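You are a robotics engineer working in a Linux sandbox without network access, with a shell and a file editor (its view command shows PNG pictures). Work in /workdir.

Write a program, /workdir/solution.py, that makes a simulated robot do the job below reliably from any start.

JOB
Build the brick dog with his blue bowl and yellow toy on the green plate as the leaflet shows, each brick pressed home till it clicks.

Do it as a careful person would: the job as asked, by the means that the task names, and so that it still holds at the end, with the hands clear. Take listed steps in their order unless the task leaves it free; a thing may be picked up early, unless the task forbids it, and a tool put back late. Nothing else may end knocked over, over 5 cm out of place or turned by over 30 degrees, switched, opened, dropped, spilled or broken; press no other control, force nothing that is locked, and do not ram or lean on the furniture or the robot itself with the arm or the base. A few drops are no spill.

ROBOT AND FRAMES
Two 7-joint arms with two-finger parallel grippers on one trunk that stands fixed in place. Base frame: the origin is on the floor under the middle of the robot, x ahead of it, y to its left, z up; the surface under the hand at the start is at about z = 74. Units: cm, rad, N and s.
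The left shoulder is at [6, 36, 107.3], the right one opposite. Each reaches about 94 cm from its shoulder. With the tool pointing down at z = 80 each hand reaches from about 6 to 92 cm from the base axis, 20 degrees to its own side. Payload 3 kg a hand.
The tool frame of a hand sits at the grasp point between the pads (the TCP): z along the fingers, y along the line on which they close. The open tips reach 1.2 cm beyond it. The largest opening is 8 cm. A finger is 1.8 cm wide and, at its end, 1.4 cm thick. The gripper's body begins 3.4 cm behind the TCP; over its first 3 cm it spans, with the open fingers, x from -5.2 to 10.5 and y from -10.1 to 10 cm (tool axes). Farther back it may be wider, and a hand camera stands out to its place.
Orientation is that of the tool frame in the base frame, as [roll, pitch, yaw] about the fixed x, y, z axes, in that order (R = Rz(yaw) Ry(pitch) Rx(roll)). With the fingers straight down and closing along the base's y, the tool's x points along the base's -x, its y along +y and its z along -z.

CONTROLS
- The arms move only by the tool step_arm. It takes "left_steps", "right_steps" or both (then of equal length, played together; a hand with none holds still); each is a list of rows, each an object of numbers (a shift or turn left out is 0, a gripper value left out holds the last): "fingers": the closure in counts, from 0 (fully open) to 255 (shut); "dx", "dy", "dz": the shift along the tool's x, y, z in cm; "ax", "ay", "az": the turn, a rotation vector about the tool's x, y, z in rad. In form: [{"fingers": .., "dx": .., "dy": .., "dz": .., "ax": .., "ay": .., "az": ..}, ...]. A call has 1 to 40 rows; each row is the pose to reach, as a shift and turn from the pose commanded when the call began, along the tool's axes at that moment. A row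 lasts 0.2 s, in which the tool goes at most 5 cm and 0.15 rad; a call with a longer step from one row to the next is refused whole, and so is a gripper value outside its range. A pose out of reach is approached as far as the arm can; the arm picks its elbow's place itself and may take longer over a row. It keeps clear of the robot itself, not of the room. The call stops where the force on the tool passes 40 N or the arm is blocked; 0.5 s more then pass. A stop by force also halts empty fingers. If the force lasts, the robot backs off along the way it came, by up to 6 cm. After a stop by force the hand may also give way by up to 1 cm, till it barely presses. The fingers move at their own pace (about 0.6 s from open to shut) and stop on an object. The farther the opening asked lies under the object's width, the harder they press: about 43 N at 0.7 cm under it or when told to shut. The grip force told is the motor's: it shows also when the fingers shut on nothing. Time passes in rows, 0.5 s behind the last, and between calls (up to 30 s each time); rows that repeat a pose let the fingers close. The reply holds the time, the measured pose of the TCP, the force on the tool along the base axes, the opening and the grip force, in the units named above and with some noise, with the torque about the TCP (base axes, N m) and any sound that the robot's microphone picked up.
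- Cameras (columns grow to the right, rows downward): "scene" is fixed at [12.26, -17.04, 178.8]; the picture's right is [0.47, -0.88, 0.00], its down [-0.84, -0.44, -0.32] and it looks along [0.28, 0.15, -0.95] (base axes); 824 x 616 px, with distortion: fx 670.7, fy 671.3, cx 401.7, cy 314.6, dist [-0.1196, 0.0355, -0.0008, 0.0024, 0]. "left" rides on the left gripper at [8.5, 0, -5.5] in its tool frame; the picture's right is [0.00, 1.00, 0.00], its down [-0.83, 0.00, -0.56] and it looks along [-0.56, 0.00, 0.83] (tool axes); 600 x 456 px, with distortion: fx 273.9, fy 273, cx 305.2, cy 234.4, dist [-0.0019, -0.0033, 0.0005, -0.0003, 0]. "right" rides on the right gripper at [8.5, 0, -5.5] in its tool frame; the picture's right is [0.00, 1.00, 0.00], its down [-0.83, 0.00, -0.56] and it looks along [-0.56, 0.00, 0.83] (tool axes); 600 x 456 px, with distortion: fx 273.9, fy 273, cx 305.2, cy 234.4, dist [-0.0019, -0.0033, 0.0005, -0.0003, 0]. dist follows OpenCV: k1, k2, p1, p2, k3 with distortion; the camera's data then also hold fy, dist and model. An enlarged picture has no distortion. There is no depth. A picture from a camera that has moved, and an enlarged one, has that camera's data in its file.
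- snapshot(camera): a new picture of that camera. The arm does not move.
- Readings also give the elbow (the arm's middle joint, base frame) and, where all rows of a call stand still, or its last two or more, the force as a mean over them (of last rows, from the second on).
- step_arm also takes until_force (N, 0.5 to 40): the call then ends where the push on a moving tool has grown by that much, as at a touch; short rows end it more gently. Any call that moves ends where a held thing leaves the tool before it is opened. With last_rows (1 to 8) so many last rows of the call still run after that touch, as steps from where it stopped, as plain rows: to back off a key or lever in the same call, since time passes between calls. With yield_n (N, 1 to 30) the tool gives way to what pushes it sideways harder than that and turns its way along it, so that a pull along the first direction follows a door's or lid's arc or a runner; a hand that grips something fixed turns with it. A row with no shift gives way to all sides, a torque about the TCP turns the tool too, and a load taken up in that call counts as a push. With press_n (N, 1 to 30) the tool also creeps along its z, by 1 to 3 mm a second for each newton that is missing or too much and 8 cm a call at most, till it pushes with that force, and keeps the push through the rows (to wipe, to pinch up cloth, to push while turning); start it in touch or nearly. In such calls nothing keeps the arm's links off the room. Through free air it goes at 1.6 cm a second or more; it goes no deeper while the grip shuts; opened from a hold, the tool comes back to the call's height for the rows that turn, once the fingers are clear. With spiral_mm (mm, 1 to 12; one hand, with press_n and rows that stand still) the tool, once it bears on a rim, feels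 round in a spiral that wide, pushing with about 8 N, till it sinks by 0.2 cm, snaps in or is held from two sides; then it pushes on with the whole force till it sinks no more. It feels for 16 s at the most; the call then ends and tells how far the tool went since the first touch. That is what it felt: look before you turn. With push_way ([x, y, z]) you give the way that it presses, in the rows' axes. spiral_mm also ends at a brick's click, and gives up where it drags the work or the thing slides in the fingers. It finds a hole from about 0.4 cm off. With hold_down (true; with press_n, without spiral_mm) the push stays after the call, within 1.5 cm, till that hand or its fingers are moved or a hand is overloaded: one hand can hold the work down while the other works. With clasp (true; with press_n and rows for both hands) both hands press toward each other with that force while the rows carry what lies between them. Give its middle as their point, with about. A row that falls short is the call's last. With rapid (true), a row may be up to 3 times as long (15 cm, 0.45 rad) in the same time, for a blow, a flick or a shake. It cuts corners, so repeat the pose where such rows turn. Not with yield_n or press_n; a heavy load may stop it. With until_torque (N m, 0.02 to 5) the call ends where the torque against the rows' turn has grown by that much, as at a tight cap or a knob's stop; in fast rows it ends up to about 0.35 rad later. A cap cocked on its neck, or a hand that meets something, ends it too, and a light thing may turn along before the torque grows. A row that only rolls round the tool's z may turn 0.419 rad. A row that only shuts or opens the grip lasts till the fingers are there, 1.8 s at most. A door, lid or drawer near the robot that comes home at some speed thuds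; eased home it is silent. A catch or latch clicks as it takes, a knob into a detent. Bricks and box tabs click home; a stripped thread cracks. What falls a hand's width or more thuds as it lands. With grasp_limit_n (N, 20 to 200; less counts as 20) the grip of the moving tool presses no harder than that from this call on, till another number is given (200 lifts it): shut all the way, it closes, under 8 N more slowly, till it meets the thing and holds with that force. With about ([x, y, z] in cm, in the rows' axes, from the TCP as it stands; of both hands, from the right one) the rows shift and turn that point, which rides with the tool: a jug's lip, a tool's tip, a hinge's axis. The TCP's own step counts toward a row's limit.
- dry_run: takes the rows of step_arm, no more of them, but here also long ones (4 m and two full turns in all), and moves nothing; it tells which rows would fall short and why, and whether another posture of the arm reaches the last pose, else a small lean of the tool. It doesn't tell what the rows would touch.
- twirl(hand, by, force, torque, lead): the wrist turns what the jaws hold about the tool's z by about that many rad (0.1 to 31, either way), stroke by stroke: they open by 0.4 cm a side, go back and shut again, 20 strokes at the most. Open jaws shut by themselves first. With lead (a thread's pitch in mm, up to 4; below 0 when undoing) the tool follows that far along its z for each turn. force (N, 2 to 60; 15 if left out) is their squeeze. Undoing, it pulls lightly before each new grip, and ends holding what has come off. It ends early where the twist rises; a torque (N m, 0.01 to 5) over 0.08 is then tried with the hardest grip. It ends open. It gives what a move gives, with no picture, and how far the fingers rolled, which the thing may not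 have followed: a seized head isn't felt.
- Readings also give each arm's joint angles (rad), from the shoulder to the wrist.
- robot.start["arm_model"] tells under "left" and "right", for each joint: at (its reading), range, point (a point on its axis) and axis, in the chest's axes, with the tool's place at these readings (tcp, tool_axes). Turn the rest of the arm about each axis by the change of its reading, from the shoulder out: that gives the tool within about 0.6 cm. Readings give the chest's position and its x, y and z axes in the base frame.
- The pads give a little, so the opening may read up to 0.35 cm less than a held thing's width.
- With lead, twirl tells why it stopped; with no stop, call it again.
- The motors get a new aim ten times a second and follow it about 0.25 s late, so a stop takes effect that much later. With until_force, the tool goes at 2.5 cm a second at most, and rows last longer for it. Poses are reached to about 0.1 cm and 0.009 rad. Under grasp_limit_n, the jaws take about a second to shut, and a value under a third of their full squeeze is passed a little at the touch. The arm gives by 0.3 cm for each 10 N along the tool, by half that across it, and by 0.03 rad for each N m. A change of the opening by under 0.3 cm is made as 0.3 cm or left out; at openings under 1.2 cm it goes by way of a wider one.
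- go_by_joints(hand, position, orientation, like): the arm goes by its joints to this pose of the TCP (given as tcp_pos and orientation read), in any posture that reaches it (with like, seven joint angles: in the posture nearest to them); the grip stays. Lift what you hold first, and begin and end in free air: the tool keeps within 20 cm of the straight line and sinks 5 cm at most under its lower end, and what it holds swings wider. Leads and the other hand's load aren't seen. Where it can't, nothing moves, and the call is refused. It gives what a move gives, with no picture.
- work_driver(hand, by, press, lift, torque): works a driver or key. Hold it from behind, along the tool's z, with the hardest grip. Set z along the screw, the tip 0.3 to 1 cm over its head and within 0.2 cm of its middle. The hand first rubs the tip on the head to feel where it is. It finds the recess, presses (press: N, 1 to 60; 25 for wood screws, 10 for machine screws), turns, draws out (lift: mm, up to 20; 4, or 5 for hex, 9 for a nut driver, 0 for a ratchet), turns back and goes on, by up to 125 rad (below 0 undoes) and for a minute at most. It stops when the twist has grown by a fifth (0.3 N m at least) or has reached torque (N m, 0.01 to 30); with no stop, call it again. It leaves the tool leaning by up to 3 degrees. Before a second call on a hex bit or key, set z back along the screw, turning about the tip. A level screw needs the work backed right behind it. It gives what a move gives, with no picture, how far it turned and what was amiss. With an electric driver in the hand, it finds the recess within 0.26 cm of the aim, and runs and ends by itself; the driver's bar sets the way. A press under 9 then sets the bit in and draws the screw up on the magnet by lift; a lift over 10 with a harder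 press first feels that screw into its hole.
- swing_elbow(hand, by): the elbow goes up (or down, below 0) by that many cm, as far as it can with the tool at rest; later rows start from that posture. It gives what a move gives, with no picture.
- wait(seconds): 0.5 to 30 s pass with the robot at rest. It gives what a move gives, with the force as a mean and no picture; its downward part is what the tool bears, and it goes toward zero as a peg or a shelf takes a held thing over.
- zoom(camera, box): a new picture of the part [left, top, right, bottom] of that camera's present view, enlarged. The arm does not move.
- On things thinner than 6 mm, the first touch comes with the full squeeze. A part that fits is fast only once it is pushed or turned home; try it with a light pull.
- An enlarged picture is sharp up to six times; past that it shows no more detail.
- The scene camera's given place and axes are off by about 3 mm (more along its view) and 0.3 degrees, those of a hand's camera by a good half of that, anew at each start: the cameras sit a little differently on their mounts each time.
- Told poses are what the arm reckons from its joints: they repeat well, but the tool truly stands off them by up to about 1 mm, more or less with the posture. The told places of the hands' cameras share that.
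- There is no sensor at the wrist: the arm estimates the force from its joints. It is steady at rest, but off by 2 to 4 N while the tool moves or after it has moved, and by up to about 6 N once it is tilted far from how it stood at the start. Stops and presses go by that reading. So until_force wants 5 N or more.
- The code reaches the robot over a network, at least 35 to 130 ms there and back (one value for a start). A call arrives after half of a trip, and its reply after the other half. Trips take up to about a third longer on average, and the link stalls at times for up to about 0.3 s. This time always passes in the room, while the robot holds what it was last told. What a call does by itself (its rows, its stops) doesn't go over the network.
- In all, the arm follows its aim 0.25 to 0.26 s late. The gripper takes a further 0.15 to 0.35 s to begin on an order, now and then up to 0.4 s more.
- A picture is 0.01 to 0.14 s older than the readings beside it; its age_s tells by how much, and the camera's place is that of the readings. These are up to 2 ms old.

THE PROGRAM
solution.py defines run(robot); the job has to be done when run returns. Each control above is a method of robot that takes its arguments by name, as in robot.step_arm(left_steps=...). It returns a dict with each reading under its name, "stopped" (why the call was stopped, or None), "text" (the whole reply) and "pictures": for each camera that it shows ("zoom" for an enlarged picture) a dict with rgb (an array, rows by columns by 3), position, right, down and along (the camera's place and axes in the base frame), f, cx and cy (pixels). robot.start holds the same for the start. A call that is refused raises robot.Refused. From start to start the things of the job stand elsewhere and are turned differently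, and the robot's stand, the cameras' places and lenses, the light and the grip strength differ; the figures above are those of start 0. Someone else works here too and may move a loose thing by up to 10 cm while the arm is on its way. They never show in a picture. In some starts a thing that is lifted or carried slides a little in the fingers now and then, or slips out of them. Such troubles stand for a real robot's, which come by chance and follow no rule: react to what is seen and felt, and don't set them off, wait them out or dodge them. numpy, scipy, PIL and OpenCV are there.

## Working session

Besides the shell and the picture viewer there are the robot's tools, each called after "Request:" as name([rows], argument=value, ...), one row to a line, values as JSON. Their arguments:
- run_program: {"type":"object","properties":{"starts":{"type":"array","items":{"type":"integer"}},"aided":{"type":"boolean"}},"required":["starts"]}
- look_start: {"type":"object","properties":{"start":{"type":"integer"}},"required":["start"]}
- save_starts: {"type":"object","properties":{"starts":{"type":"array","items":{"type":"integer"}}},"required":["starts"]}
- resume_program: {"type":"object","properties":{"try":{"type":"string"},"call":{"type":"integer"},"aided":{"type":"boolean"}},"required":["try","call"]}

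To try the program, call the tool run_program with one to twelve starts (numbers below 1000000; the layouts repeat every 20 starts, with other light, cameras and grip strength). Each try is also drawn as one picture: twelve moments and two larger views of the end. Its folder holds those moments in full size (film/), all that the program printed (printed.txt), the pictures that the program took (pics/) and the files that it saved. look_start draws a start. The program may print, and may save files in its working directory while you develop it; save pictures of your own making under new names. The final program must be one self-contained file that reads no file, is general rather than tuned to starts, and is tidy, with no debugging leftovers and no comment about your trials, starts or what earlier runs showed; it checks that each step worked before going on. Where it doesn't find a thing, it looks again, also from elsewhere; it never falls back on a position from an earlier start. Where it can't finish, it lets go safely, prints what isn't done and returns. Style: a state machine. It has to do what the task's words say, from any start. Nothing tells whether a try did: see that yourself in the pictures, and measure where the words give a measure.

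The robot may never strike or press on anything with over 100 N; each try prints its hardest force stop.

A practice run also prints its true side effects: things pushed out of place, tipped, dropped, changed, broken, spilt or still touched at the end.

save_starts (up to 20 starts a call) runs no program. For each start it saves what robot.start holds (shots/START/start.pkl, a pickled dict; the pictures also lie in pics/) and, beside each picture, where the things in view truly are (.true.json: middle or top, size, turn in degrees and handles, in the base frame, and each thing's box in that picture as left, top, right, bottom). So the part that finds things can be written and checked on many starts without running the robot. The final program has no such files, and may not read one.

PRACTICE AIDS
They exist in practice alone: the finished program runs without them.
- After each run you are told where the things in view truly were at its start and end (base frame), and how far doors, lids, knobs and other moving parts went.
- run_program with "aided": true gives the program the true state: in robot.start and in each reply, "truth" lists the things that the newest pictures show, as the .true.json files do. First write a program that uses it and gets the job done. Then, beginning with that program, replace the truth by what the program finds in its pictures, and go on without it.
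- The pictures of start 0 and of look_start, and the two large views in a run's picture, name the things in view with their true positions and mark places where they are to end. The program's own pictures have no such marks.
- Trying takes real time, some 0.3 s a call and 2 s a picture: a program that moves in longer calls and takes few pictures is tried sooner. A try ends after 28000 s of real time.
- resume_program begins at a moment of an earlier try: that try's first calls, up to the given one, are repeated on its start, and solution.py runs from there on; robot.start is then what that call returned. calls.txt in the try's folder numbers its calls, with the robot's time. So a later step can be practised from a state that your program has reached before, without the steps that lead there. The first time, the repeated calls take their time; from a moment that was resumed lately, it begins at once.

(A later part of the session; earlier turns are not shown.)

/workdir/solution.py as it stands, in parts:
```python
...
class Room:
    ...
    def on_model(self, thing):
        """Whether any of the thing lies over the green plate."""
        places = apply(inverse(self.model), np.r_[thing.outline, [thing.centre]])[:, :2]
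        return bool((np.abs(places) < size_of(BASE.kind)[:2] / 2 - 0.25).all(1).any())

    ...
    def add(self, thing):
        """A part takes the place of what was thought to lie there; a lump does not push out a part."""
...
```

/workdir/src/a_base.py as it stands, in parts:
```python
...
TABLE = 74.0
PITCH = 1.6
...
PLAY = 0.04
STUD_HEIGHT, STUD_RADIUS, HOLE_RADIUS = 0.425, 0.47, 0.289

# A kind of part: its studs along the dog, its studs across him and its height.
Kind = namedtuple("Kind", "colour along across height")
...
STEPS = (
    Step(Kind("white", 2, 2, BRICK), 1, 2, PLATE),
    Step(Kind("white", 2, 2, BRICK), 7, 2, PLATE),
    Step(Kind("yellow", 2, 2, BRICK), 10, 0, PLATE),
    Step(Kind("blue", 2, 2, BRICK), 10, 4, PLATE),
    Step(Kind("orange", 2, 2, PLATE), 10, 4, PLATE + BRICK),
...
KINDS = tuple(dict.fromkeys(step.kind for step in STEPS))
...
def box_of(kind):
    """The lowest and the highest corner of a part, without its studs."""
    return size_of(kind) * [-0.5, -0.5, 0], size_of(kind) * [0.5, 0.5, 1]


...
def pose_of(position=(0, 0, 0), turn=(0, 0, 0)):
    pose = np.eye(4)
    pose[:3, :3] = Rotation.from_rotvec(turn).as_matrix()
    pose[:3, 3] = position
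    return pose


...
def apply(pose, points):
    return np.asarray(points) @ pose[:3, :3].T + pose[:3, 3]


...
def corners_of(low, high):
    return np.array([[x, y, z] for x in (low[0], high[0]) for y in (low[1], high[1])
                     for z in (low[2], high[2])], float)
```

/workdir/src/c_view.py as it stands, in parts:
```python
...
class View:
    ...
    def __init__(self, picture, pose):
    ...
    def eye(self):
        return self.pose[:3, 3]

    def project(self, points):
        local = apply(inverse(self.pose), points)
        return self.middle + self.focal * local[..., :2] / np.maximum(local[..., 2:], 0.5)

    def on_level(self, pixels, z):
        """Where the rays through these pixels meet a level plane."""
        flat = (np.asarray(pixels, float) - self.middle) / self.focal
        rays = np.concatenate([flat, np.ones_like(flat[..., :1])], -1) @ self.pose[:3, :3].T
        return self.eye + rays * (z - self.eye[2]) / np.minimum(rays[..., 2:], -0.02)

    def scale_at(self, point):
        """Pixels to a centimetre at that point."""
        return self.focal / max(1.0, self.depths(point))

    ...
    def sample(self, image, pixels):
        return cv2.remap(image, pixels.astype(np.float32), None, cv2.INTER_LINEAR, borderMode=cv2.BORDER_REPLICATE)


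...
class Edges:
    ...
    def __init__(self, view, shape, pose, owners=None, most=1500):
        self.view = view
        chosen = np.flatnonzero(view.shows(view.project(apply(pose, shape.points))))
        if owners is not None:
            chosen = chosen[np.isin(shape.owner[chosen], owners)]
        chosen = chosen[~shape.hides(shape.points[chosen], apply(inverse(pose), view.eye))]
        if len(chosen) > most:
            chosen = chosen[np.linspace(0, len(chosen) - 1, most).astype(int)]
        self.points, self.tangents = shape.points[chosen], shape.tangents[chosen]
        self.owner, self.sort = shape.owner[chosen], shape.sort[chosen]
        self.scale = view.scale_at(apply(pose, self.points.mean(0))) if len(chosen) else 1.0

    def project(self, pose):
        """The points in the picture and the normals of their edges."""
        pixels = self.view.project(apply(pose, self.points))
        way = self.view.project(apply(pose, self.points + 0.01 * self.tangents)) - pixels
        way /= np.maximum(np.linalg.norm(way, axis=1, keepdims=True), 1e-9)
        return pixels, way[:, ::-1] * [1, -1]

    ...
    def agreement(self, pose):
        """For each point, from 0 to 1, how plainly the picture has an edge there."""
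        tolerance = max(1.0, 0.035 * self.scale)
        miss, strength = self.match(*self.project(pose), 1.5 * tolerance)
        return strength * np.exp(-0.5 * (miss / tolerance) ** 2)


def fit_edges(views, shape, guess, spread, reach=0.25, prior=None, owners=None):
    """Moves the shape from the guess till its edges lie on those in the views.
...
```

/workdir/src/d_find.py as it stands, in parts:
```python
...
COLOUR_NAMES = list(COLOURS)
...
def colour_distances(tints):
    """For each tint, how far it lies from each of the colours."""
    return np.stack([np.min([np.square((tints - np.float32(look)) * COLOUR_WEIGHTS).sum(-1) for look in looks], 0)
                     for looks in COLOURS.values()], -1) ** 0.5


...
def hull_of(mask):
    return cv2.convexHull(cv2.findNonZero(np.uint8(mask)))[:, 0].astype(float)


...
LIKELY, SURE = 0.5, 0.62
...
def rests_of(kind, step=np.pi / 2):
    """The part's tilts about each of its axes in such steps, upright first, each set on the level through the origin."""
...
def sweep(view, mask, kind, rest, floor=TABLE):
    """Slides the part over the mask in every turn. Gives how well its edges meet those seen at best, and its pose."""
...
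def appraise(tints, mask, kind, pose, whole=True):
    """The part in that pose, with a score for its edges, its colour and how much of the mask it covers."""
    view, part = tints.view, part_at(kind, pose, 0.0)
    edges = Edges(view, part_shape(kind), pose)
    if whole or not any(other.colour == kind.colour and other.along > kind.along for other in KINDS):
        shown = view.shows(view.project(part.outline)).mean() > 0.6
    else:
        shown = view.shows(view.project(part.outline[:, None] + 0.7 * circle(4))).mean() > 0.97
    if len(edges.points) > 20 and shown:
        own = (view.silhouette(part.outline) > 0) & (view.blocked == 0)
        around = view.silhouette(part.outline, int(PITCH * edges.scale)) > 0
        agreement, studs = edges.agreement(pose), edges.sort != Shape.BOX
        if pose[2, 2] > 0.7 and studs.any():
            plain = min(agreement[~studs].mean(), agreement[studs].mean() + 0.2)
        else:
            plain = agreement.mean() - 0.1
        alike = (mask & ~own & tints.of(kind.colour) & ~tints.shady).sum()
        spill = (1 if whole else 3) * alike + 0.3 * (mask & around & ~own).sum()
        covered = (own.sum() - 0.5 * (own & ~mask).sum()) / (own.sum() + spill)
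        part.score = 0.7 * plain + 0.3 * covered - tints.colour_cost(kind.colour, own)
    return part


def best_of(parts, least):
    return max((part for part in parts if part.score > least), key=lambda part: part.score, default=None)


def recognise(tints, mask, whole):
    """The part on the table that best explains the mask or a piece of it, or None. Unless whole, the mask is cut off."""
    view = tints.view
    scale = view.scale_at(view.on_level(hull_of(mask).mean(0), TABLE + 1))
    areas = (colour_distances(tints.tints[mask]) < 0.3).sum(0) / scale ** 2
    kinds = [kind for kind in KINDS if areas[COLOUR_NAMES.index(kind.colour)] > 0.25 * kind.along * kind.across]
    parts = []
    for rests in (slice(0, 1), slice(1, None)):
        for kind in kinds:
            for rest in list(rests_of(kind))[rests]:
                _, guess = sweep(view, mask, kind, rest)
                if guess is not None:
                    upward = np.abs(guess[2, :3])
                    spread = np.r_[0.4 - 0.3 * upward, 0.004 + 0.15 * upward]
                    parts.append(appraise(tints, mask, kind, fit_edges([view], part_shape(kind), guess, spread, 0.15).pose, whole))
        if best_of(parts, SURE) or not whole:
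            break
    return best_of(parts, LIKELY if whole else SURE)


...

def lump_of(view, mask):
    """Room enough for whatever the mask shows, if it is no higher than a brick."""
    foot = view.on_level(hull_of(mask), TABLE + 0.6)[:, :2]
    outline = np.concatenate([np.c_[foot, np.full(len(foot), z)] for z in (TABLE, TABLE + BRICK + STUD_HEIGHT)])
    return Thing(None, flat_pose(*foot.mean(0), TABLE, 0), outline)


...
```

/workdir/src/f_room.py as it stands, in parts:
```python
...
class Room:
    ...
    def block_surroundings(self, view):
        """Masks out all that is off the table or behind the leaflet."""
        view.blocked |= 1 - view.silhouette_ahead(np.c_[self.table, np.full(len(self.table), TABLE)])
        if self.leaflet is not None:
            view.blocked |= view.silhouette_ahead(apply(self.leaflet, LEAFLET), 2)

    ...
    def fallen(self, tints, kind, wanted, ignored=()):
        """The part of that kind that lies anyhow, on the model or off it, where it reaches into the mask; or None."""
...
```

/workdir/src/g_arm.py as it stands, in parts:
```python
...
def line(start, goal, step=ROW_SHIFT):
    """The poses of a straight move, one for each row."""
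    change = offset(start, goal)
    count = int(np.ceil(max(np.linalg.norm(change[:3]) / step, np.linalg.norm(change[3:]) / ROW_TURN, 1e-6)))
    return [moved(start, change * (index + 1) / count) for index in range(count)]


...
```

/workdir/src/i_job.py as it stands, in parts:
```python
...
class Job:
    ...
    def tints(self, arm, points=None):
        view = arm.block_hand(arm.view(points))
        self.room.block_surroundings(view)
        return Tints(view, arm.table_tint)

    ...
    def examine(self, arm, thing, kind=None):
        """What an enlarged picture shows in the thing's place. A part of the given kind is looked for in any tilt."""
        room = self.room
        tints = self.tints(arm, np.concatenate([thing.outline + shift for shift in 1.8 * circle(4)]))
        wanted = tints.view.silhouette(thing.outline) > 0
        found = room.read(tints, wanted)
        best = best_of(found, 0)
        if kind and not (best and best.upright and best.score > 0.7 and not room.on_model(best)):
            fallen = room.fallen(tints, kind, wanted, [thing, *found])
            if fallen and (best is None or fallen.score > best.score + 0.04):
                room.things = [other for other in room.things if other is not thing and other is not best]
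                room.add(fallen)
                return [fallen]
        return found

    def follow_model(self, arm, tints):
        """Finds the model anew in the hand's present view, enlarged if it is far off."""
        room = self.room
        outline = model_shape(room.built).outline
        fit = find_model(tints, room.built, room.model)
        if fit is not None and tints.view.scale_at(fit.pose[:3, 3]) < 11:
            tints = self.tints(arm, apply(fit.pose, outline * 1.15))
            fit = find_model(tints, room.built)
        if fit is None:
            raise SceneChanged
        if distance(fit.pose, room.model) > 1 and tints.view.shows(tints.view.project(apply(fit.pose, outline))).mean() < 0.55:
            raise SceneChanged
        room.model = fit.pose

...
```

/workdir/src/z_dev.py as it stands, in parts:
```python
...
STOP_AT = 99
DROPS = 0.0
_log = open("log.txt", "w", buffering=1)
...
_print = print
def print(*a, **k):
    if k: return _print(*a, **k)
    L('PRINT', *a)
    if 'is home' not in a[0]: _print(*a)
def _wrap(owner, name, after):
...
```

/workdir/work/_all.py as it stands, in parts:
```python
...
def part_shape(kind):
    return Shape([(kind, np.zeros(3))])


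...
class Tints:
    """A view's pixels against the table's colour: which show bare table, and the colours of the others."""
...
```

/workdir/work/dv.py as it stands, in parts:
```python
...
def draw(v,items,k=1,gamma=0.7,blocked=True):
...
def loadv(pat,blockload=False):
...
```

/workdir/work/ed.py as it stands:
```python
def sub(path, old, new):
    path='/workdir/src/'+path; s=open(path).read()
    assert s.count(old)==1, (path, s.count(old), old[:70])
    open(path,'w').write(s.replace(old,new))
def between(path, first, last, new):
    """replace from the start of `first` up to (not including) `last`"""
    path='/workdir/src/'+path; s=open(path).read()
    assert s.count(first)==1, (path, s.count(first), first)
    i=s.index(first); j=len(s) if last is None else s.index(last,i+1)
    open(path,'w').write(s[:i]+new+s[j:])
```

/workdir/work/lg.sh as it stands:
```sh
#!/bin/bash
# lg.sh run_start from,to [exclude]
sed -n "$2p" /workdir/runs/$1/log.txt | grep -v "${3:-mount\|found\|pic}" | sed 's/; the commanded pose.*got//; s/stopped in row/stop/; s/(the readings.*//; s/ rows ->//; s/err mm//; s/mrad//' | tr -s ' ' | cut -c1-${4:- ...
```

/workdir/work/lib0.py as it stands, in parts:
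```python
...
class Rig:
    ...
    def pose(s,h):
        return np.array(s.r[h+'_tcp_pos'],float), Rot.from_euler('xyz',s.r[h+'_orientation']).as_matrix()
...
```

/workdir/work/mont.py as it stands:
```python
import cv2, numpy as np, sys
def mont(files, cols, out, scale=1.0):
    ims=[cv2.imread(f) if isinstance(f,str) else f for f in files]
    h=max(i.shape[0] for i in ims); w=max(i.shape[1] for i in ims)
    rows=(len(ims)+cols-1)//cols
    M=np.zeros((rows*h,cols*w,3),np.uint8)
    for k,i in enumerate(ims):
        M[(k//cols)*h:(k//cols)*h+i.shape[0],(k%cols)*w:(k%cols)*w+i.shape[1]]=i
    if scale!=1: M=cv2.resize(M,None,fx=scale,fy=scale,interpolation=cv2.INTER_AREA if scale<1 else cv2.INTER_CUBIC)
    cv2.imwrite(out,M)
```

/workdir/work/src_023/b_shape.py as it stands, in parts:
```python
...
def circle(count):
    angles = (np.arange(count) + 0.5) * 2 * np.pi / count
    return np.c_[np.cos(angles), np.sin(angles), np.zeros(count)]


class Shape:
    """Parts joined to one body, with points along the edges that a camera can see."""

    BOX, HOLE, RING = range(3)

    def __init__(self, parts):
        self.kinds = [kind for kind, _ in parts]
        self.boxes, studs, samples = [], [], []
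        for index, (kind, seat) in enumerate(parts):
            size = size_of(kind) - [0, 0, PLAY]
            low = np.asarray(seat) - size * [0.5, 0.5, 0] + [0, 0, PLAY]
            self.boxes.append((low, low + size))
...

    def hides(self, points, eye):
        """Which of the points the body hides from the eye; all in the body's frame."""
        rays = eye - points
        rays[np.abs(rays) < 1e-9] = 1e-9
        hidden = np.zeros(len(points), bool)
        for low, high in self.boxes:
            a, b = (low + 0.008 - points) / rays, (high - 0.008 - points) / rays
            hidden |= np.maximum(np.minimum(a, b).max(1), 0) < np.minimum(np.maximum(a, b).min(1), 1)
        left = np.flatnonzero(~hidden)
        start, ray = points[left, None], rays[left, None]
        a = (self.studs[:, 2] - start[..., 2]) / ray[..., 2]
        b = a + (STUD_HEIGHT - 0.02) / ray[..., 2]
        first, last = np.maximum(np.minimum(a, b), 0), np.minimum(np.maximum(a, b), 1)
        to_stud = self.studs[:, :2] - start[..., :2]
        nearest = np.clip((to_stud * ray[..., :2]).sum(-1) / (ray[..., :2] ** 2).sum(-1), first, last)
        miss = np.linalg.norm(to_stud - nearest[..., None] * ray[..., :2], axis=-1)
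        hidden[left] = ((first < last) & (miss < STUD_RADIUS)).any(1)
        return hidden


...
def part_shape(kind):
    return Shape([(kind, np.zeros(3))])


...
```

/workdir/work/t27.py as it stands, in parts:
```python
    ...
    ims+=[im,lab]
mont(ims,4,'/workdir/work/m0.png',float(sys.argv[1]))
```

View /workdir/runs/025_start0/film.png

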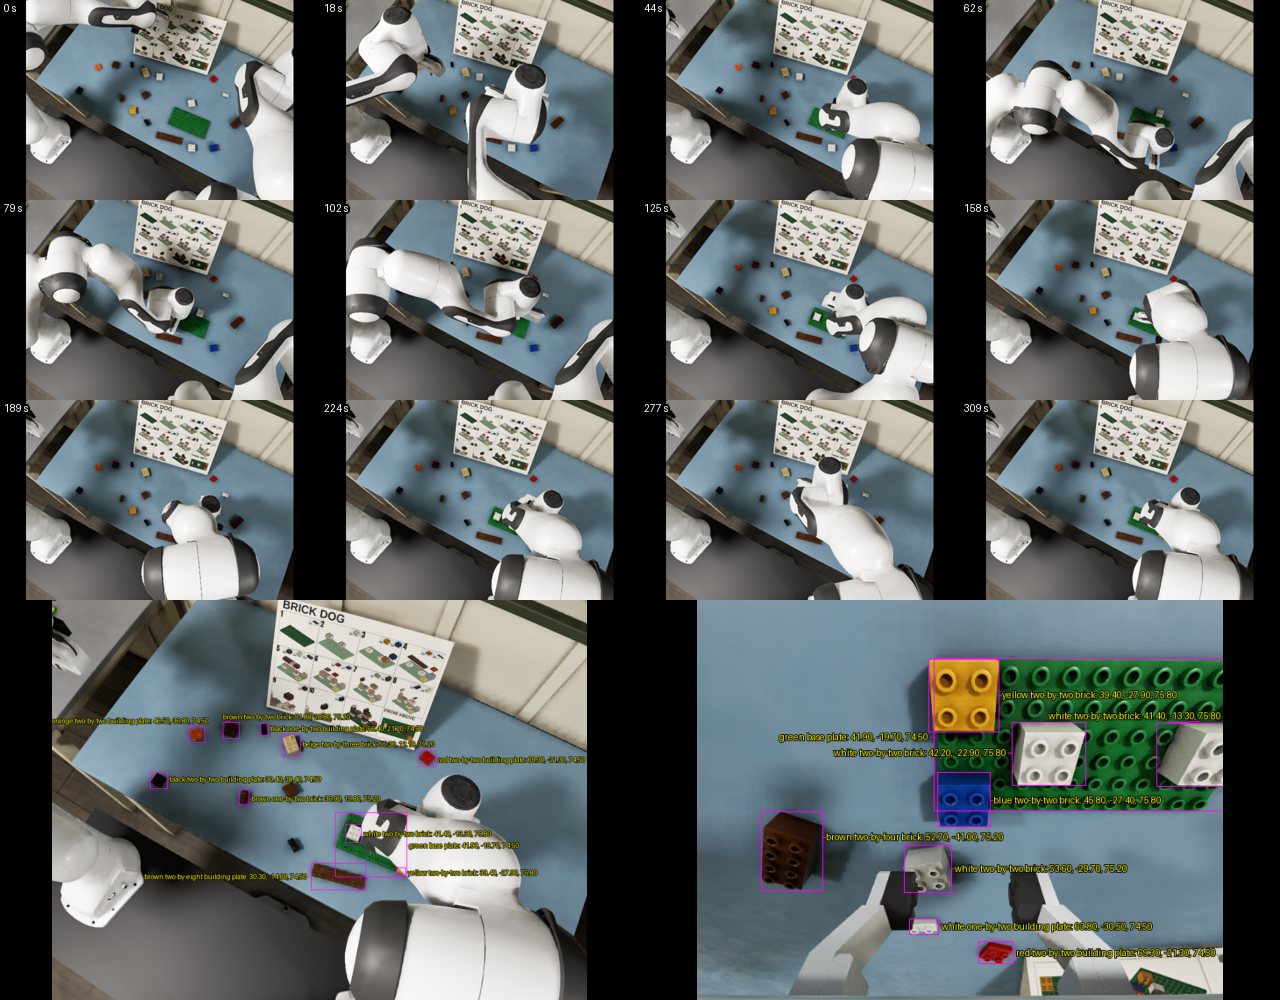

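```bash
cd /workdir/work && ./lg.sh 025_start0 160,275 "mount\|found\|  model\| load " 150
```

```text
 93.6 DROP white 2x2 brick at [4.9 2.8 9.9] speed 16
 97.3 l 1 [ 42.88 -30.23 83.91] h-72 [0.4 0.8 0.1] [2 2 1] F [1.8, -1.1, -0.5] o 0.0 
 97.3 PRINT The white 2x2 brick has slipped out of the fingers.
 97.3 RECOVER 1 white 2x2 brick
 99.1 l 6 [ 42.91 -30.2 92. ] h-72 [-0.1 -0.3 0.2] [2 2 1] F [1.6, -0.4, -0.4] o 0.0 
 99.1 pic v047_1_RECOVER
 99.1 SCAN 1 white 2x2 brick
 102.0 l 11 [ 41.62 -19.69 91. ] h5 [-1. -0.2 -0.2] [ 2 4 -3] F [0.4, -1.5, 0.7] o 0.0 
 102.0 pic v048_1_SCAN
 102.0 pic v049_1_SCAN_z
 102.0 fallen? white 2x2 brick floors [75.2] ('[45.93 -21.33 75.86 y-61.6]', 'up[-0.4 -0.22 0.89]', '0.87')
 102.0 + white 2x2 brick [45.93 -21.33 75.86 y-61.6] 0.87 TUMBLED up[-0.4 -0.22 0.89] 
 102.0 CHOOSE 1 white 2x2 brick
 102.0 plan right white 2x2 brick cost 14.9 ready True cpu 0.2
 102.0 APPROACH 1 white 2x2 brick
 110.0 l 21 [ 36. 54. 108.] h-0 [ 0.3 0.1 -0.4] [ 2 -2 2] F [0.2, -0.3, 0.3] o 0.0 
 114.0 r 17 [ 44.87 -21.9 85.2 ] h118 [ 0.9 -0.7 0.4] [-2 3 -1] F [0.4, -0.7, 0.6] o 4.0 
 114.0 pic v050_1_APPROACH
 114.0 pic v051_1_APPROACH_z
 114.0 + black 1x2 brick [31.90 -1.84 73.98 y150.3] 0.79 
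 114.0 pic v052_1_APPROACH_z
 114.0 + white 2x2 brick [48.82 -22.54 73.87 y6.5] 0.83 
 114.0 APPROACH 1 white 2x2 brick
 117.9 r 10 [ 48.82 -22.54 82.86] h-174 [ 0.6 -0.5 -0.4] [-2 5 -1] F [1.1, -1.0, 0.1] o 4.8 
 117.9 pic v053_1_APPROACH
 117.9 pic v054_1_APPROACH_z
 117.9 + white 2x2 brick [49.07 -22.59 76.31 y5.7] 0.68 TUMBLED up[-0. -0. -1.] 
 117.9 fallen? white 2x2 brick floors [74.] ('[48.79 -22.56 73.79 y6.1]', 'up[-0.01 0. 1. ]', '0.81')
 117.9 + white 2x2 brick [48.79 -22.56 73.79 y6.1] 0.81 
 117.9 GRASP 1 white 2x2 brick
 123.1 r 3 [ 48.79 -22.56 78.86] h-174 [-0.1 0.4 -0.2] [-2 4 3] F [0.9, -1.2, -0.9] o 4.8 
 125.2 r 7 [ 48.79 -22.56 75.86] h-174 [-0.3 0.1 0.3] [-2 4 3] F [-0.3, -2.3, -0.6] o 4.8 until
 126.4 r 1 [ 48.78 -22.57 75.85] h-174 [-0.2 0.1 0.2] [-1 3 2] F [-0.3, -2.2, -0.7] o 3.07 
 127.8 r 4 [ 48.79 -22.56 79.86] h-174 [-0.3 -0.3 0.1] [ 2 -4 3] F [1.8, -2.0, -0.6] o 3.07 
 127.8 pic v055_1_GRASP_z
 127.8 CARRY 1 white 2x2 brick
 127.8 SET_DOWN 1 white 2x2 brick
 133.6 r 22 [ 53.23 -20.76 81.01] h45 [-0.4 0.3 0.2] [-2 -2 -1] F [1.8, -1.6, 0.9] o 3.07 
 133.6 pic v056_1_SET_DOWN
 133.6 pic v057_1_SET_DOWN_z
 134.9 r 2 [ 53.24 -20.76 78.81] h45 [ 0.7 0.2 -0.7] [-2 -3 -1] F [-0.9, -1.0, 0.4] o 3.07 
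 136.9 r 7 [ 53.24 -20.76 76.06] h45 [-0.2 0.2 -0.1] [-2 -3 -1] F [0.6, -0.6, 2.4] o 3.07 until
 136.9 + white 2x2 brick [53.25 -20.72 74.00 y-134.9] 1.00 
 138.1 r 1 [ 53.24 -20.75 76.07] h45 [ 0. 0.1 -0. ] [-1 -3 -1] F [0.6, -0.6, 2.5] o 4.77 
 139.4 r 4 [ 53.24 -20.75 83.07] h45 [-0.4 -0. -0. ] [-1 -2 -1] F [0.9, -0.4, -0.7] o 4.77 
 139.4 CHOOSE 1 white 2x2 brick
 139.4 plan right white 2x2 brick cost 13.4 ready True cpu 0.2
 139.4 APPROACH 1 white 2x2 brick
 141.0 r 4 [ 45.22 -21.71 84.54] h28 [ 0. -0.9 0.6] [ 6 -2 -2] F [1.9, 0.5, -0.9] o 4.77 
 141.0 pic v058_1_APPROACH
 141.0 pic v059_1_APPROACH_z
 141.0 fallen? white 2x2 brick floors [75.2] ('[43.24 -22.81 76.48 y110.7]', 'up[0.94 0.35 0.01]', '0.81')
 141.0 + white 2x2 brick [43.24 -22.81 76.48 y110.7] 0.81 TUMBLED up[0.94 0.35 0.01] 
 141.0 APPROACH 1 white 2x2 brick
 149.1 r 24 [ 45.13 -22.09 84.32] h-159 [ 0.2 0. -0.4] [4 0 2] F [-1.5, -0.9, -0.2] o 4.77 
 149.1 pic v060_1_APPROACH
 149.1 pic v061_1_APPROACH_z
 149.1 fallen? white 2x2 brick floors [75.2] ('[44.96 -22.12 76.50 y-69.4]', 'up[-0.94 -0.35 0. ]', '0.83')
 149.1 + white 2x2 brick [44.96 -22.12 76.50 y-69.4] 0.83 TUMBLED up[-0.94 -0.35 0. ] 
 149.1 GRASP 1 white 2x2 brick
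 157.9 r 25 [ 43.72 -22.6 83.32] h21 [-0.7 0.2 -0.2] [-2 -1 1] F [2.2, -1.2, -0.7] o 4.77 
 159.1 r 3 [ 43.72 -22.6 80.32] h21 [ 0. -0.4 -0.4] [-4 -1 1] F [1.6, -0.6, 0.6] o 4.77 
 161.1 r 7 [ 43.72 -22.59 77.32] h21 [ 0.4 0.1 -0.1] [-2 1 -1] F [1.7, 0.2, -0.2] o 4.77 until
 162.7 r 1 [ 43.71 -22.6 77.32] h21 [ 0.2 0.1 -0.2] [-3 0 -1] F [1.6, 0.2, -0.2] o 3.1 
 164.1 r 4 [ 43.7 -22.6 78.13] h21 [ 0.1 -0.1 0.4] [-2 0 -1] F [1.7, -0.6, -1.5] o 3.1 
 164.1 pic v062_1_GRASP_z
 164.1 risen False
 165.6 r 4 [ 43.7 -22.6 81.33] h21 [-0.4 0.1 -0. ] [-2 2 -1] F [-0.6, 1.2, 1.0] o 3.1 
 165.6 pic v063_1_GRASP_z
 165.6 CARRY 1 white 2x2 brick
 165.6 SET_DOWN 1 white 2x2 brick
 169.7 r 11 [ 54.18 -29.74 81.27] h-0 [ 0.7 -0.5 0.4] [-1 -1 5] F [-3.1, -0.7, 0.6] o 3.1 
 169.7 pic v064_1_SET_DOWN
 169.7 pic v065_1_SET_DOWN_z
 171.1 r 2 [ 54.18 -29.74 79.1 ] h-0 [0. 0.3 0. ] [ 2 -2 3] F [-1.8, -1.1, 1.0] o 3.1 
 173.1 r 7 [ 54.18 -29.74 76.35] h0 [ 0.1 -0.3 -0. ] [ 0 -2 3] F [0.4, -1.4, 0.6] o 3.1 until
 173.1 + white 2x2 brick [53.95 -29.78 74.00 y0.1] 1.00 
 174.3 r 1 [ 54.18 -29.75 76.35] h-0 [ 0.1 -0.1 -0.1] [ 2 -2 3] F [0.3, -1.4, 0.6] o 4.8 
 175.6 r 4 [ 54.18 -29.75 83.36] h-0 [ 0.3 0. -0.1] [ 2 -1 2] F [-0.7, -1.8, -1.3] o 4.8 
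 175.6 CHOOSE 1 white 2x2 brick
 175.6 plan right white 2x2 brick cost 0.1 ready True cpu 0.0
 175.6 APPROACH 1 white 2x2 brick
 178.3 r 10 [ 53.25 -20.72 82.86] h45 [ 0. -0.7 0.1] [2 0 3] F [-0.2, -1.3, -0.8] o 4.8 
 178.3 pic v066_1_APPROACH
 178.3 pic v067_1_APPROACH_z
 178.3 + white 2x2 brick [53.27 -20.79 73.81 y45.2] 0.97 
 178.3 GRASP 1 white 2x2 brick
 180.1 r 3 [ 53.27 -20.79 78.86] h45 [0.4 0.2 0.5] [2 2 5] F [-1.0, -0.3, 1.3] o 4.8 
 182.1 r 7 [ 53.27 -20.79 75.86] h45 [-0.7 -0.3 -0.6] [-1 2 -2] F [0.4, -0.8, 0.1] o 4.8 until
 183.4 r 1 [ 53.29 -20.78 75.88] h45 [-0.5 -0.2 -0.6] [ 0 2 -1] F [0.4, -0.8, 0.6] o 3.07 
 184.8 r 4 [ 53.27 -20.79 79.86] h45 [-0.3 0.4 0.6] [-1 2 -2] F [0.2, -2.4, 1.0] o 3.07 
 184.8 pic v068_1_GRASP_z
 184.8 CARRY 1 white 2x2 brick
 187.2 r 8 [ 41.86 -22.95 82.75] h95 [-0.1 -0.1 0.4] [-2 4 1] F [1.4, 0.0, -0.5] o 3.07 
 187.2 pic v069_1_CARRY
 187.2 ALIGN 1 white 2x2 brick
 187.2 pic v070_1_ALIGN_z
 188.9 r 4 [ 41.93 -22.78 79.65] h95 [0.1 0.1 0.3] [ 1 -4 -2] F [0.3, -0.8, 0.8] o 3.07 
 190.5 r 5 [ 41.93 -22.78 77.65] h95 [-0.2 -0.4 -0.1] [ 1 -4 -2] F [0.2, -1.5, 0.4] o 3.07 until
 190.5 pic v071_1_ALIGN_z
```

```bash
cd /workdir/work && cat > fv.py <<'EOF'
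# fv.py cols scale run/vNNN:kindindex ... : run the fallen search on saved views, draw result
from dv import *
import sys,time
ims=[]
for a in sys.argv[3:]:
    run,ns=a.split(':')[:2]
    for n in ns.split(','):
        v=loadv('%s/v%03d_'%(run,int(n)),True); R=v.room; R.block_surroundings(v); t=Tints(v,v.d['tint'])
        kind=STEPS[int(a.split(':')[2]) if a.count(':')>1 else R.built].kind; t0=time.time()
        p=R.fallen(t,kind,t.filled,[th for th in R.things if th.kind==kind and not th.upright])
        im=draw(v,[(part_shape(kind),p.pose)] if p else [],blocked=False)
        cv2.putText(im,v.name+(' %.2f'%p.score if p else ' none'),(4,20),0,.75,(0,255,255),2,cv2.LINE_AA); ims.append(im)
        print(v.name,p and (round(p.score,2),p.pose[:3,3].round(1),p.pose[:3,2].round(2)),'%.1fs'%(time.time()-t0))
mont(ims,int(sys.argv[1]),'/workdir/work/m0.png',float(sys.argv[2]))
EOF
python fv.py 3 0.7 025_start0:49,52,54,59,61
```

```text
start0 v049_1_SCAN_z (np.float64(0.84), array([ 45.9, -21.3,  75.9]), array([-0.4 , -0.22,  0.89])) 1.4s
start0 v052_1_APPROACH_z (np.float64(0.75), array([ 46. , -21.2,  75.6]), array([-0.41, -0.22,  0.88])) 2.1s
start0 v054_1_APPROACH_z None 1.7s
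start0 v059_1_APPROACH_z (np.float64(0.81), array([ 43.2, -22.8,  76.5]), array([0.94, 0.35, 0.01])) 2.6s
start0 v061_1_APPROACH_z (np.float64(0.83), array([ 45. , -22.1,  76.5]), array([-0.94, -0.35,  0.  ])) 1.5s
```

View /workdir/work/m0.png

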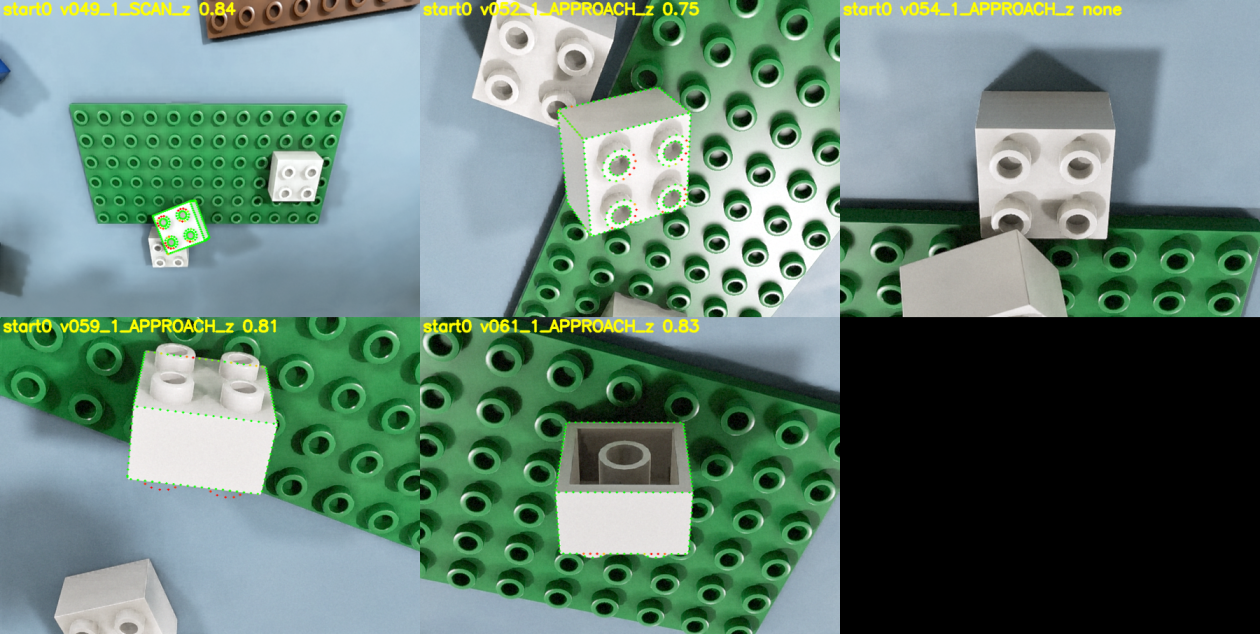

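```bash
cd /workdir/work && cat > t29.py <<'EOF'
from dv import *
v=loadv('025_start0/v061',True); R=v.room; R.block_surroundings(v); t=Tints(v,v.d['tint']); kind=STEPS[1].kind
p=R.fallen(t,kind,t.filled,[th for th in R.things if th.kind==kind and not th.upright])
g=np.arange(-1.8,1.8,0.01); X,Y=np.meshgrid(g,g)
im=v.sample(v.rgb.astype(np.float32),v.project(apply(p.pose,np.dstack([X,Y,np.full(X.shape,PLAY)]))))
gr=im.mean(-1)
def peaks(line):
    d=np.abs(np.gradient(cv2.GaussianBlur(line[None],(0,0),2)[0])); i=np.flatnonzero((d[1:-1]>d[:-2])&(d[1:-1]>=d[2:])&(d[1:-1]>0.5))+1; return [(round(g[k],2),round(float(d[k]),1)) for k in i]
print(peaks(gr[175:185].mean(0))); print(peaks(gr[:,175:185].mean(1)))
cv2.imwrite('m0.png',np.uint8(255*(im[...,::-1]/255)**.6))
EOF
python t29.py | sed 's/np.float64//g'
```

```text
[((-1.58), 16.1), ((-1.5), 1.1), ((-1.3), 3.9), ((-1.15), 11.0), ((-0.84), 0.8), ((-0.73), 0.6), ((-0.65), 17.1), ((-0.58), 1.1), ((-0.46), 8.0), ((-0.23), 0.5), ((-0.14), 1.3), ((-0.03), 0.7), ((0.15), 1.2), ((0.47), 12.1), ((0.65), 15.9), ((0.78), 0.5), ((0.83), 0.5), ((0.89), 0.5), ((1.17), 7.5), ((1.3), 6.7), ((1.37), 1.4), ((1.43), 0.6), ((1.52), 1.1), ((1.58), 19.6), ((1.68), 0.8), ((1.75), 0.7)]
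[((-1.58), 9.9), ((-1.51), 1.2), ((-1.42), 2.0), ((-1.26), 5.0), ((-1.12), 0.5), ((-1.05), 0.8), ((-0.93), 0.5), ((-0.65), 7.8), ((-0.55), 1.1), ((-0.47), 8.9), ((-0.3), 0.9), ((0.47), 13.6), ((0.59), 1.3), ((0.66), 12.9), ((0.78), 0.5), ((1.28), 14.8), ((1.37), 0.8), ((1.58), 13.0)]
```

```bash
cd /workdir/work && python - <<'EOF'
from ed import *
sub('a_base.py','STUD_HEIGHT, STUD_RADIUS, HOLE_RADIUS = 0.425, 0.47, 0.289\n','STUD_HEIGHT, STUD_RADIUS, HOLE_RADIUS = 0.425, 0.47, 0.289\nWALL, TUBE_RADIUS = 0.29, 0.65\n')
between('b_shape.py','    BOX, HOLE, RING = range(3)','    def hides(','''    def __init__(self, parts, with_underside=False):
        self.boxes, studs, samples = [], [], []
        for index, (kind, seat) in enumerate(parts):
            low, high = seat + box_of(kind)[0] + [0, 0, PLAY], seat + box_of(kind)[1]
            self.boxes.append((low, high))
            studs.append(self._grid(kind.along, kind.across) + seat + [0, 0, kind.height])
            details = [self._rings(studs[-1] + [0, 0, STUD_HEIGHT - rounding], radius)
                       for radius, rounding in ((HOLE_RADIUS, 0), (STUD_RADIUS, 0.015))]
            if with_underside:
                tubes = self._grid(kind.along - 1, kind.across - 1) + seat + [0, 0, PLAY]
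                details += [self._rings(tubes, radius) for radius in (STUD_RADIUS, TUBE_RADIUS)]
                details += self._box_edges(low + [WALL, WALL, 0], (high - low - 2 * WALL) * [1, 1, 0])
            for is_detail, edges in enumerate((self._box_edges(low, high - low), details)):
                samples += [np.c_[points, tangents, np.tile((index, is_detail), (len(points), 1))] for points, tangents in edges]
        self.studs = np.concatenate(studs)
        samples = np.concatenate(samples)
        self.points, self.tangents = samples[:, :3], samples[:, 3:6]
        self.owner, self.is_detail = samples[:, 6].astype(int), samples[:, 7] > 0
        tops = self.studs[:, None] + circle(8) * STUD_RADIUS + [0, 0, STUD_HEIGHT - 0.02]
        self.outline = np.concatenate([*(corners_of(*box) for box in self.boxes), tops.reshape(-1, 3)])

    @staticmethod
    def _grid(columns, rows):
        places = [[i - (columns - 1) / 2, j - (rows - 1) / 2, 0] for i in range(columns) for j in range(rows)]
        return np.reshape(places, (-1, 3)) * PITCH

    @staticmethod
    def _rings(centres, radius):
        spokes = circle(14)
        return (centres[:, None] + spokes * radius).reshape(-1, 3), np.tile(np.cross([0, 0, 1], spokes), (len(centres), 1))

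    @staticmethod
    def _box_edges(low, size):
        for way in np.eye(3)[size > 0]:
            count = max(3, int(size @ way / 0.16))
            run = np.outer((np.arange(count) + 0.5) / count, size * way)
            for corner in np.unique(corners_of(low, low + size * (1 - way)), axis=0):
                yield corner + run, np.tile(way, (count, 1))

''')
sub('b_shape.py','return Shape([(kind, np.zeros(3))])','return Shape([(kind, np.zeros(3))], with_underside=True)')
sub('c_view.py','self.owner, self.sort = shape.owner[chosen], shape.sort[chosen]','self.is_detail = shape.is_detail[chosen]')
sub('d_find.py','''        agreement, studs = edges.agreement(pose), edges.sort != Shape.BOX
        if pose[2, 2] > 0.7 and studs.any():
            plain = min(agreement[~studs].mean(), agreement[studs].mean() + 0.2)
        else:
            plain = agreement.mean() - 0.1
''','''        agreement, details = edges.agreement(pose), edges.is_detail
        if 0.2 < details.mean() < 1:
            plain = min(agreement[~details].mean(), agreement[details].mean() + 0.2)
        else:
            plain = agreement.mean() - 0.1
''')
between('d_find.py','def recognise(tints','def lump_of','''def flipped(kind, pose):
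    """The part in the same place with its studs the other way."""
    return pose @ pose_of((0, 0, kind.height), (np.pi, 0, 0))


def recognise(tints, mask, whole):
    """The part on the table that best explains the mask or a piece of it, or None. Unless whole, the mask is cut off."""
    view = tints.view
    scale = view.scale_at(view.on_level(hull_of(mask).mean(0), TABLE + 1))
    areas = (colour_distances(tints.tints[mask]) < 0.3).sum(0) / scale ** 2
    kinds = [kind for kind in KINDS if areas[COLOUR_NAMES.index(kind.colour)] > 0.25 * kind.along * kind.across]
    parts = []
    for rests in (slice(0, 1), slice(1, None)):
        for kind, rest in ((kind, rest) for kind in kinds for rest in list(rests_of(kind))[rests]):
            _, guess = sweep(view, mask, kind, rest)
            for pose in [] if guess is None else [guess] if abs(guess[2, 2]) > 0.5 else [guess, flipped(kind, guess)]:
                upward = np.abs(pose[2, :3])
                fit = fit_edges([view], part_shape(kind), pose, np.r_[0.4 - 0.3 * upward, 0.004 + 0.15 * upward], 0.15)
                if abs(fit.pose[2, 3] - pose[2, 3]) < 0.5:
                    parts.append(appraise(tints, mask, kind, fit.pose, whole))
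        if best_of(parts, SURE) or not whole:
            break
    return best_of(parts, LIKELY if whole else SURE)


def recognise_fallen(tints, mask, kind, floors):
    """The part of that kind, lying anyhow at about one of these heights, that best explains the mask, or None."""
    def fitted(pose):
        for reach in (0.2, 0.1):
            pose = fit_edges([tints.view], part_shape(kind), pose, np.repeat((0.6, 0.15), 3), reach).pose
        return appraise(tints, mask, kind, pose)

    guesses = [sweep(tints.view, mask, kind, rest, floor) for floor in floors for rest in rests_of(kind, np.pi / 10)]
    parts = [fitted(pose) for _, pose in sorted(guesses, key=lambda guess: -guess[0])[:10] if pose is not None]
    parts += [fitted(flipped(kind, part.pose)) for part in sorted(parts, key=lambda part: -part.score)[:3]]
    return best_of(parts, LIKELY)


''')
EOF
python fv.py 3 0.7 025_start0:49,52,54,59,61 | sed 's/np.float64//g; s/array//g'; grep -n "kinds\|\.sort\b\|\.owner" ../src/*.py | cut -c1-120
```

```text
start0 v049_1_SCAN_z ((0.84), ([ 45.9, -21.3,  75.9]), ([-0.4 , -0.22,  0.89])) 1.6s
start0 v052_1_APPROACH_z ((0.75), ([ 46. , -21.2,  75.6]), ([-0.41, -0.22,  0.88])) 2.4s
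start0 v054_1_APPROACH_z ((0.5), ([ 51.3, -22. ,  77.4]), ([-0.87, -0.09,  0.49])) 2.0s
start0 v059_1_APPROACH_z ((0.92), ([ 45.1, -22.1,  76.5]), ([-0.94, -0.35,  0.01])) 3.0s
start0 v061_1_APPROACH_z ((0.9), ([ 45. , -22.1,  76.5]), ([-0.94, -0.35,  0.  ])) 1.7s
../src/b_shape.py:28:        self.owner, self.is_detail = samples[:, 6].astype(int), samples[:, 7] > 0
../src/c_view.py:97:            chosen = chosen[np.isin(shape.owner[chosen], owners)]
../src/d_find.py:233:    kinds = [kind for kind in KINDS if areas[COLOUR_NAMES.index(kind.colour)] > 0.25 * kind.along *
../src/d_find.py:236:        for kind, rest in ((kind, rest) for kind in kinds for rest in list(rests_of(kind))[rests]):
../src/h_plan.py:60:            found.sort(key=lambda grasp: grasp.cost)
../src/h_plan.py:114:    places.sort(key=lambda place: np.linalg.norm(place - arm.aim[:2, 3]) + 0.5 * np.linalg.norm(pla
```

```bash
cd /workdir/work && python - <<'EOF'
from ed import *
between('i_job.py','        best = best_of(found, 0)','    def follow_model','''        there = best_of([part for part in found if np.linalg.norm((part.centre - thing.centre)[:2]) < 2.5], 0)
        if kind and not (there and there.upright and there.score > 0.7 and not room.on_model(there)):
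            fallen = room.fallen(tints, kind, wanted, [thing, there])
            if fallen and (there is None or fallen.score > there.score + 0.04):
                room.things = [other for other in room.things if other not in (thing, there)]
                room.add(fallen)
                return [fallen]
        return found

''')
sub('z_dev.py','''    if 'is home' not in a[0]: _print(*a)''','''    if 'is home' not in a[0] and 'slipped' not in a[0]: _print(*a)''')
EOF
cd /workdir && ./build.sh && sed -i 's/^DROPS = 0.0/DROPS = 0.4/' solution.py && rm -rf work/src_026 && cp -r src work/src_026
```

```text
2133 solution.py
```

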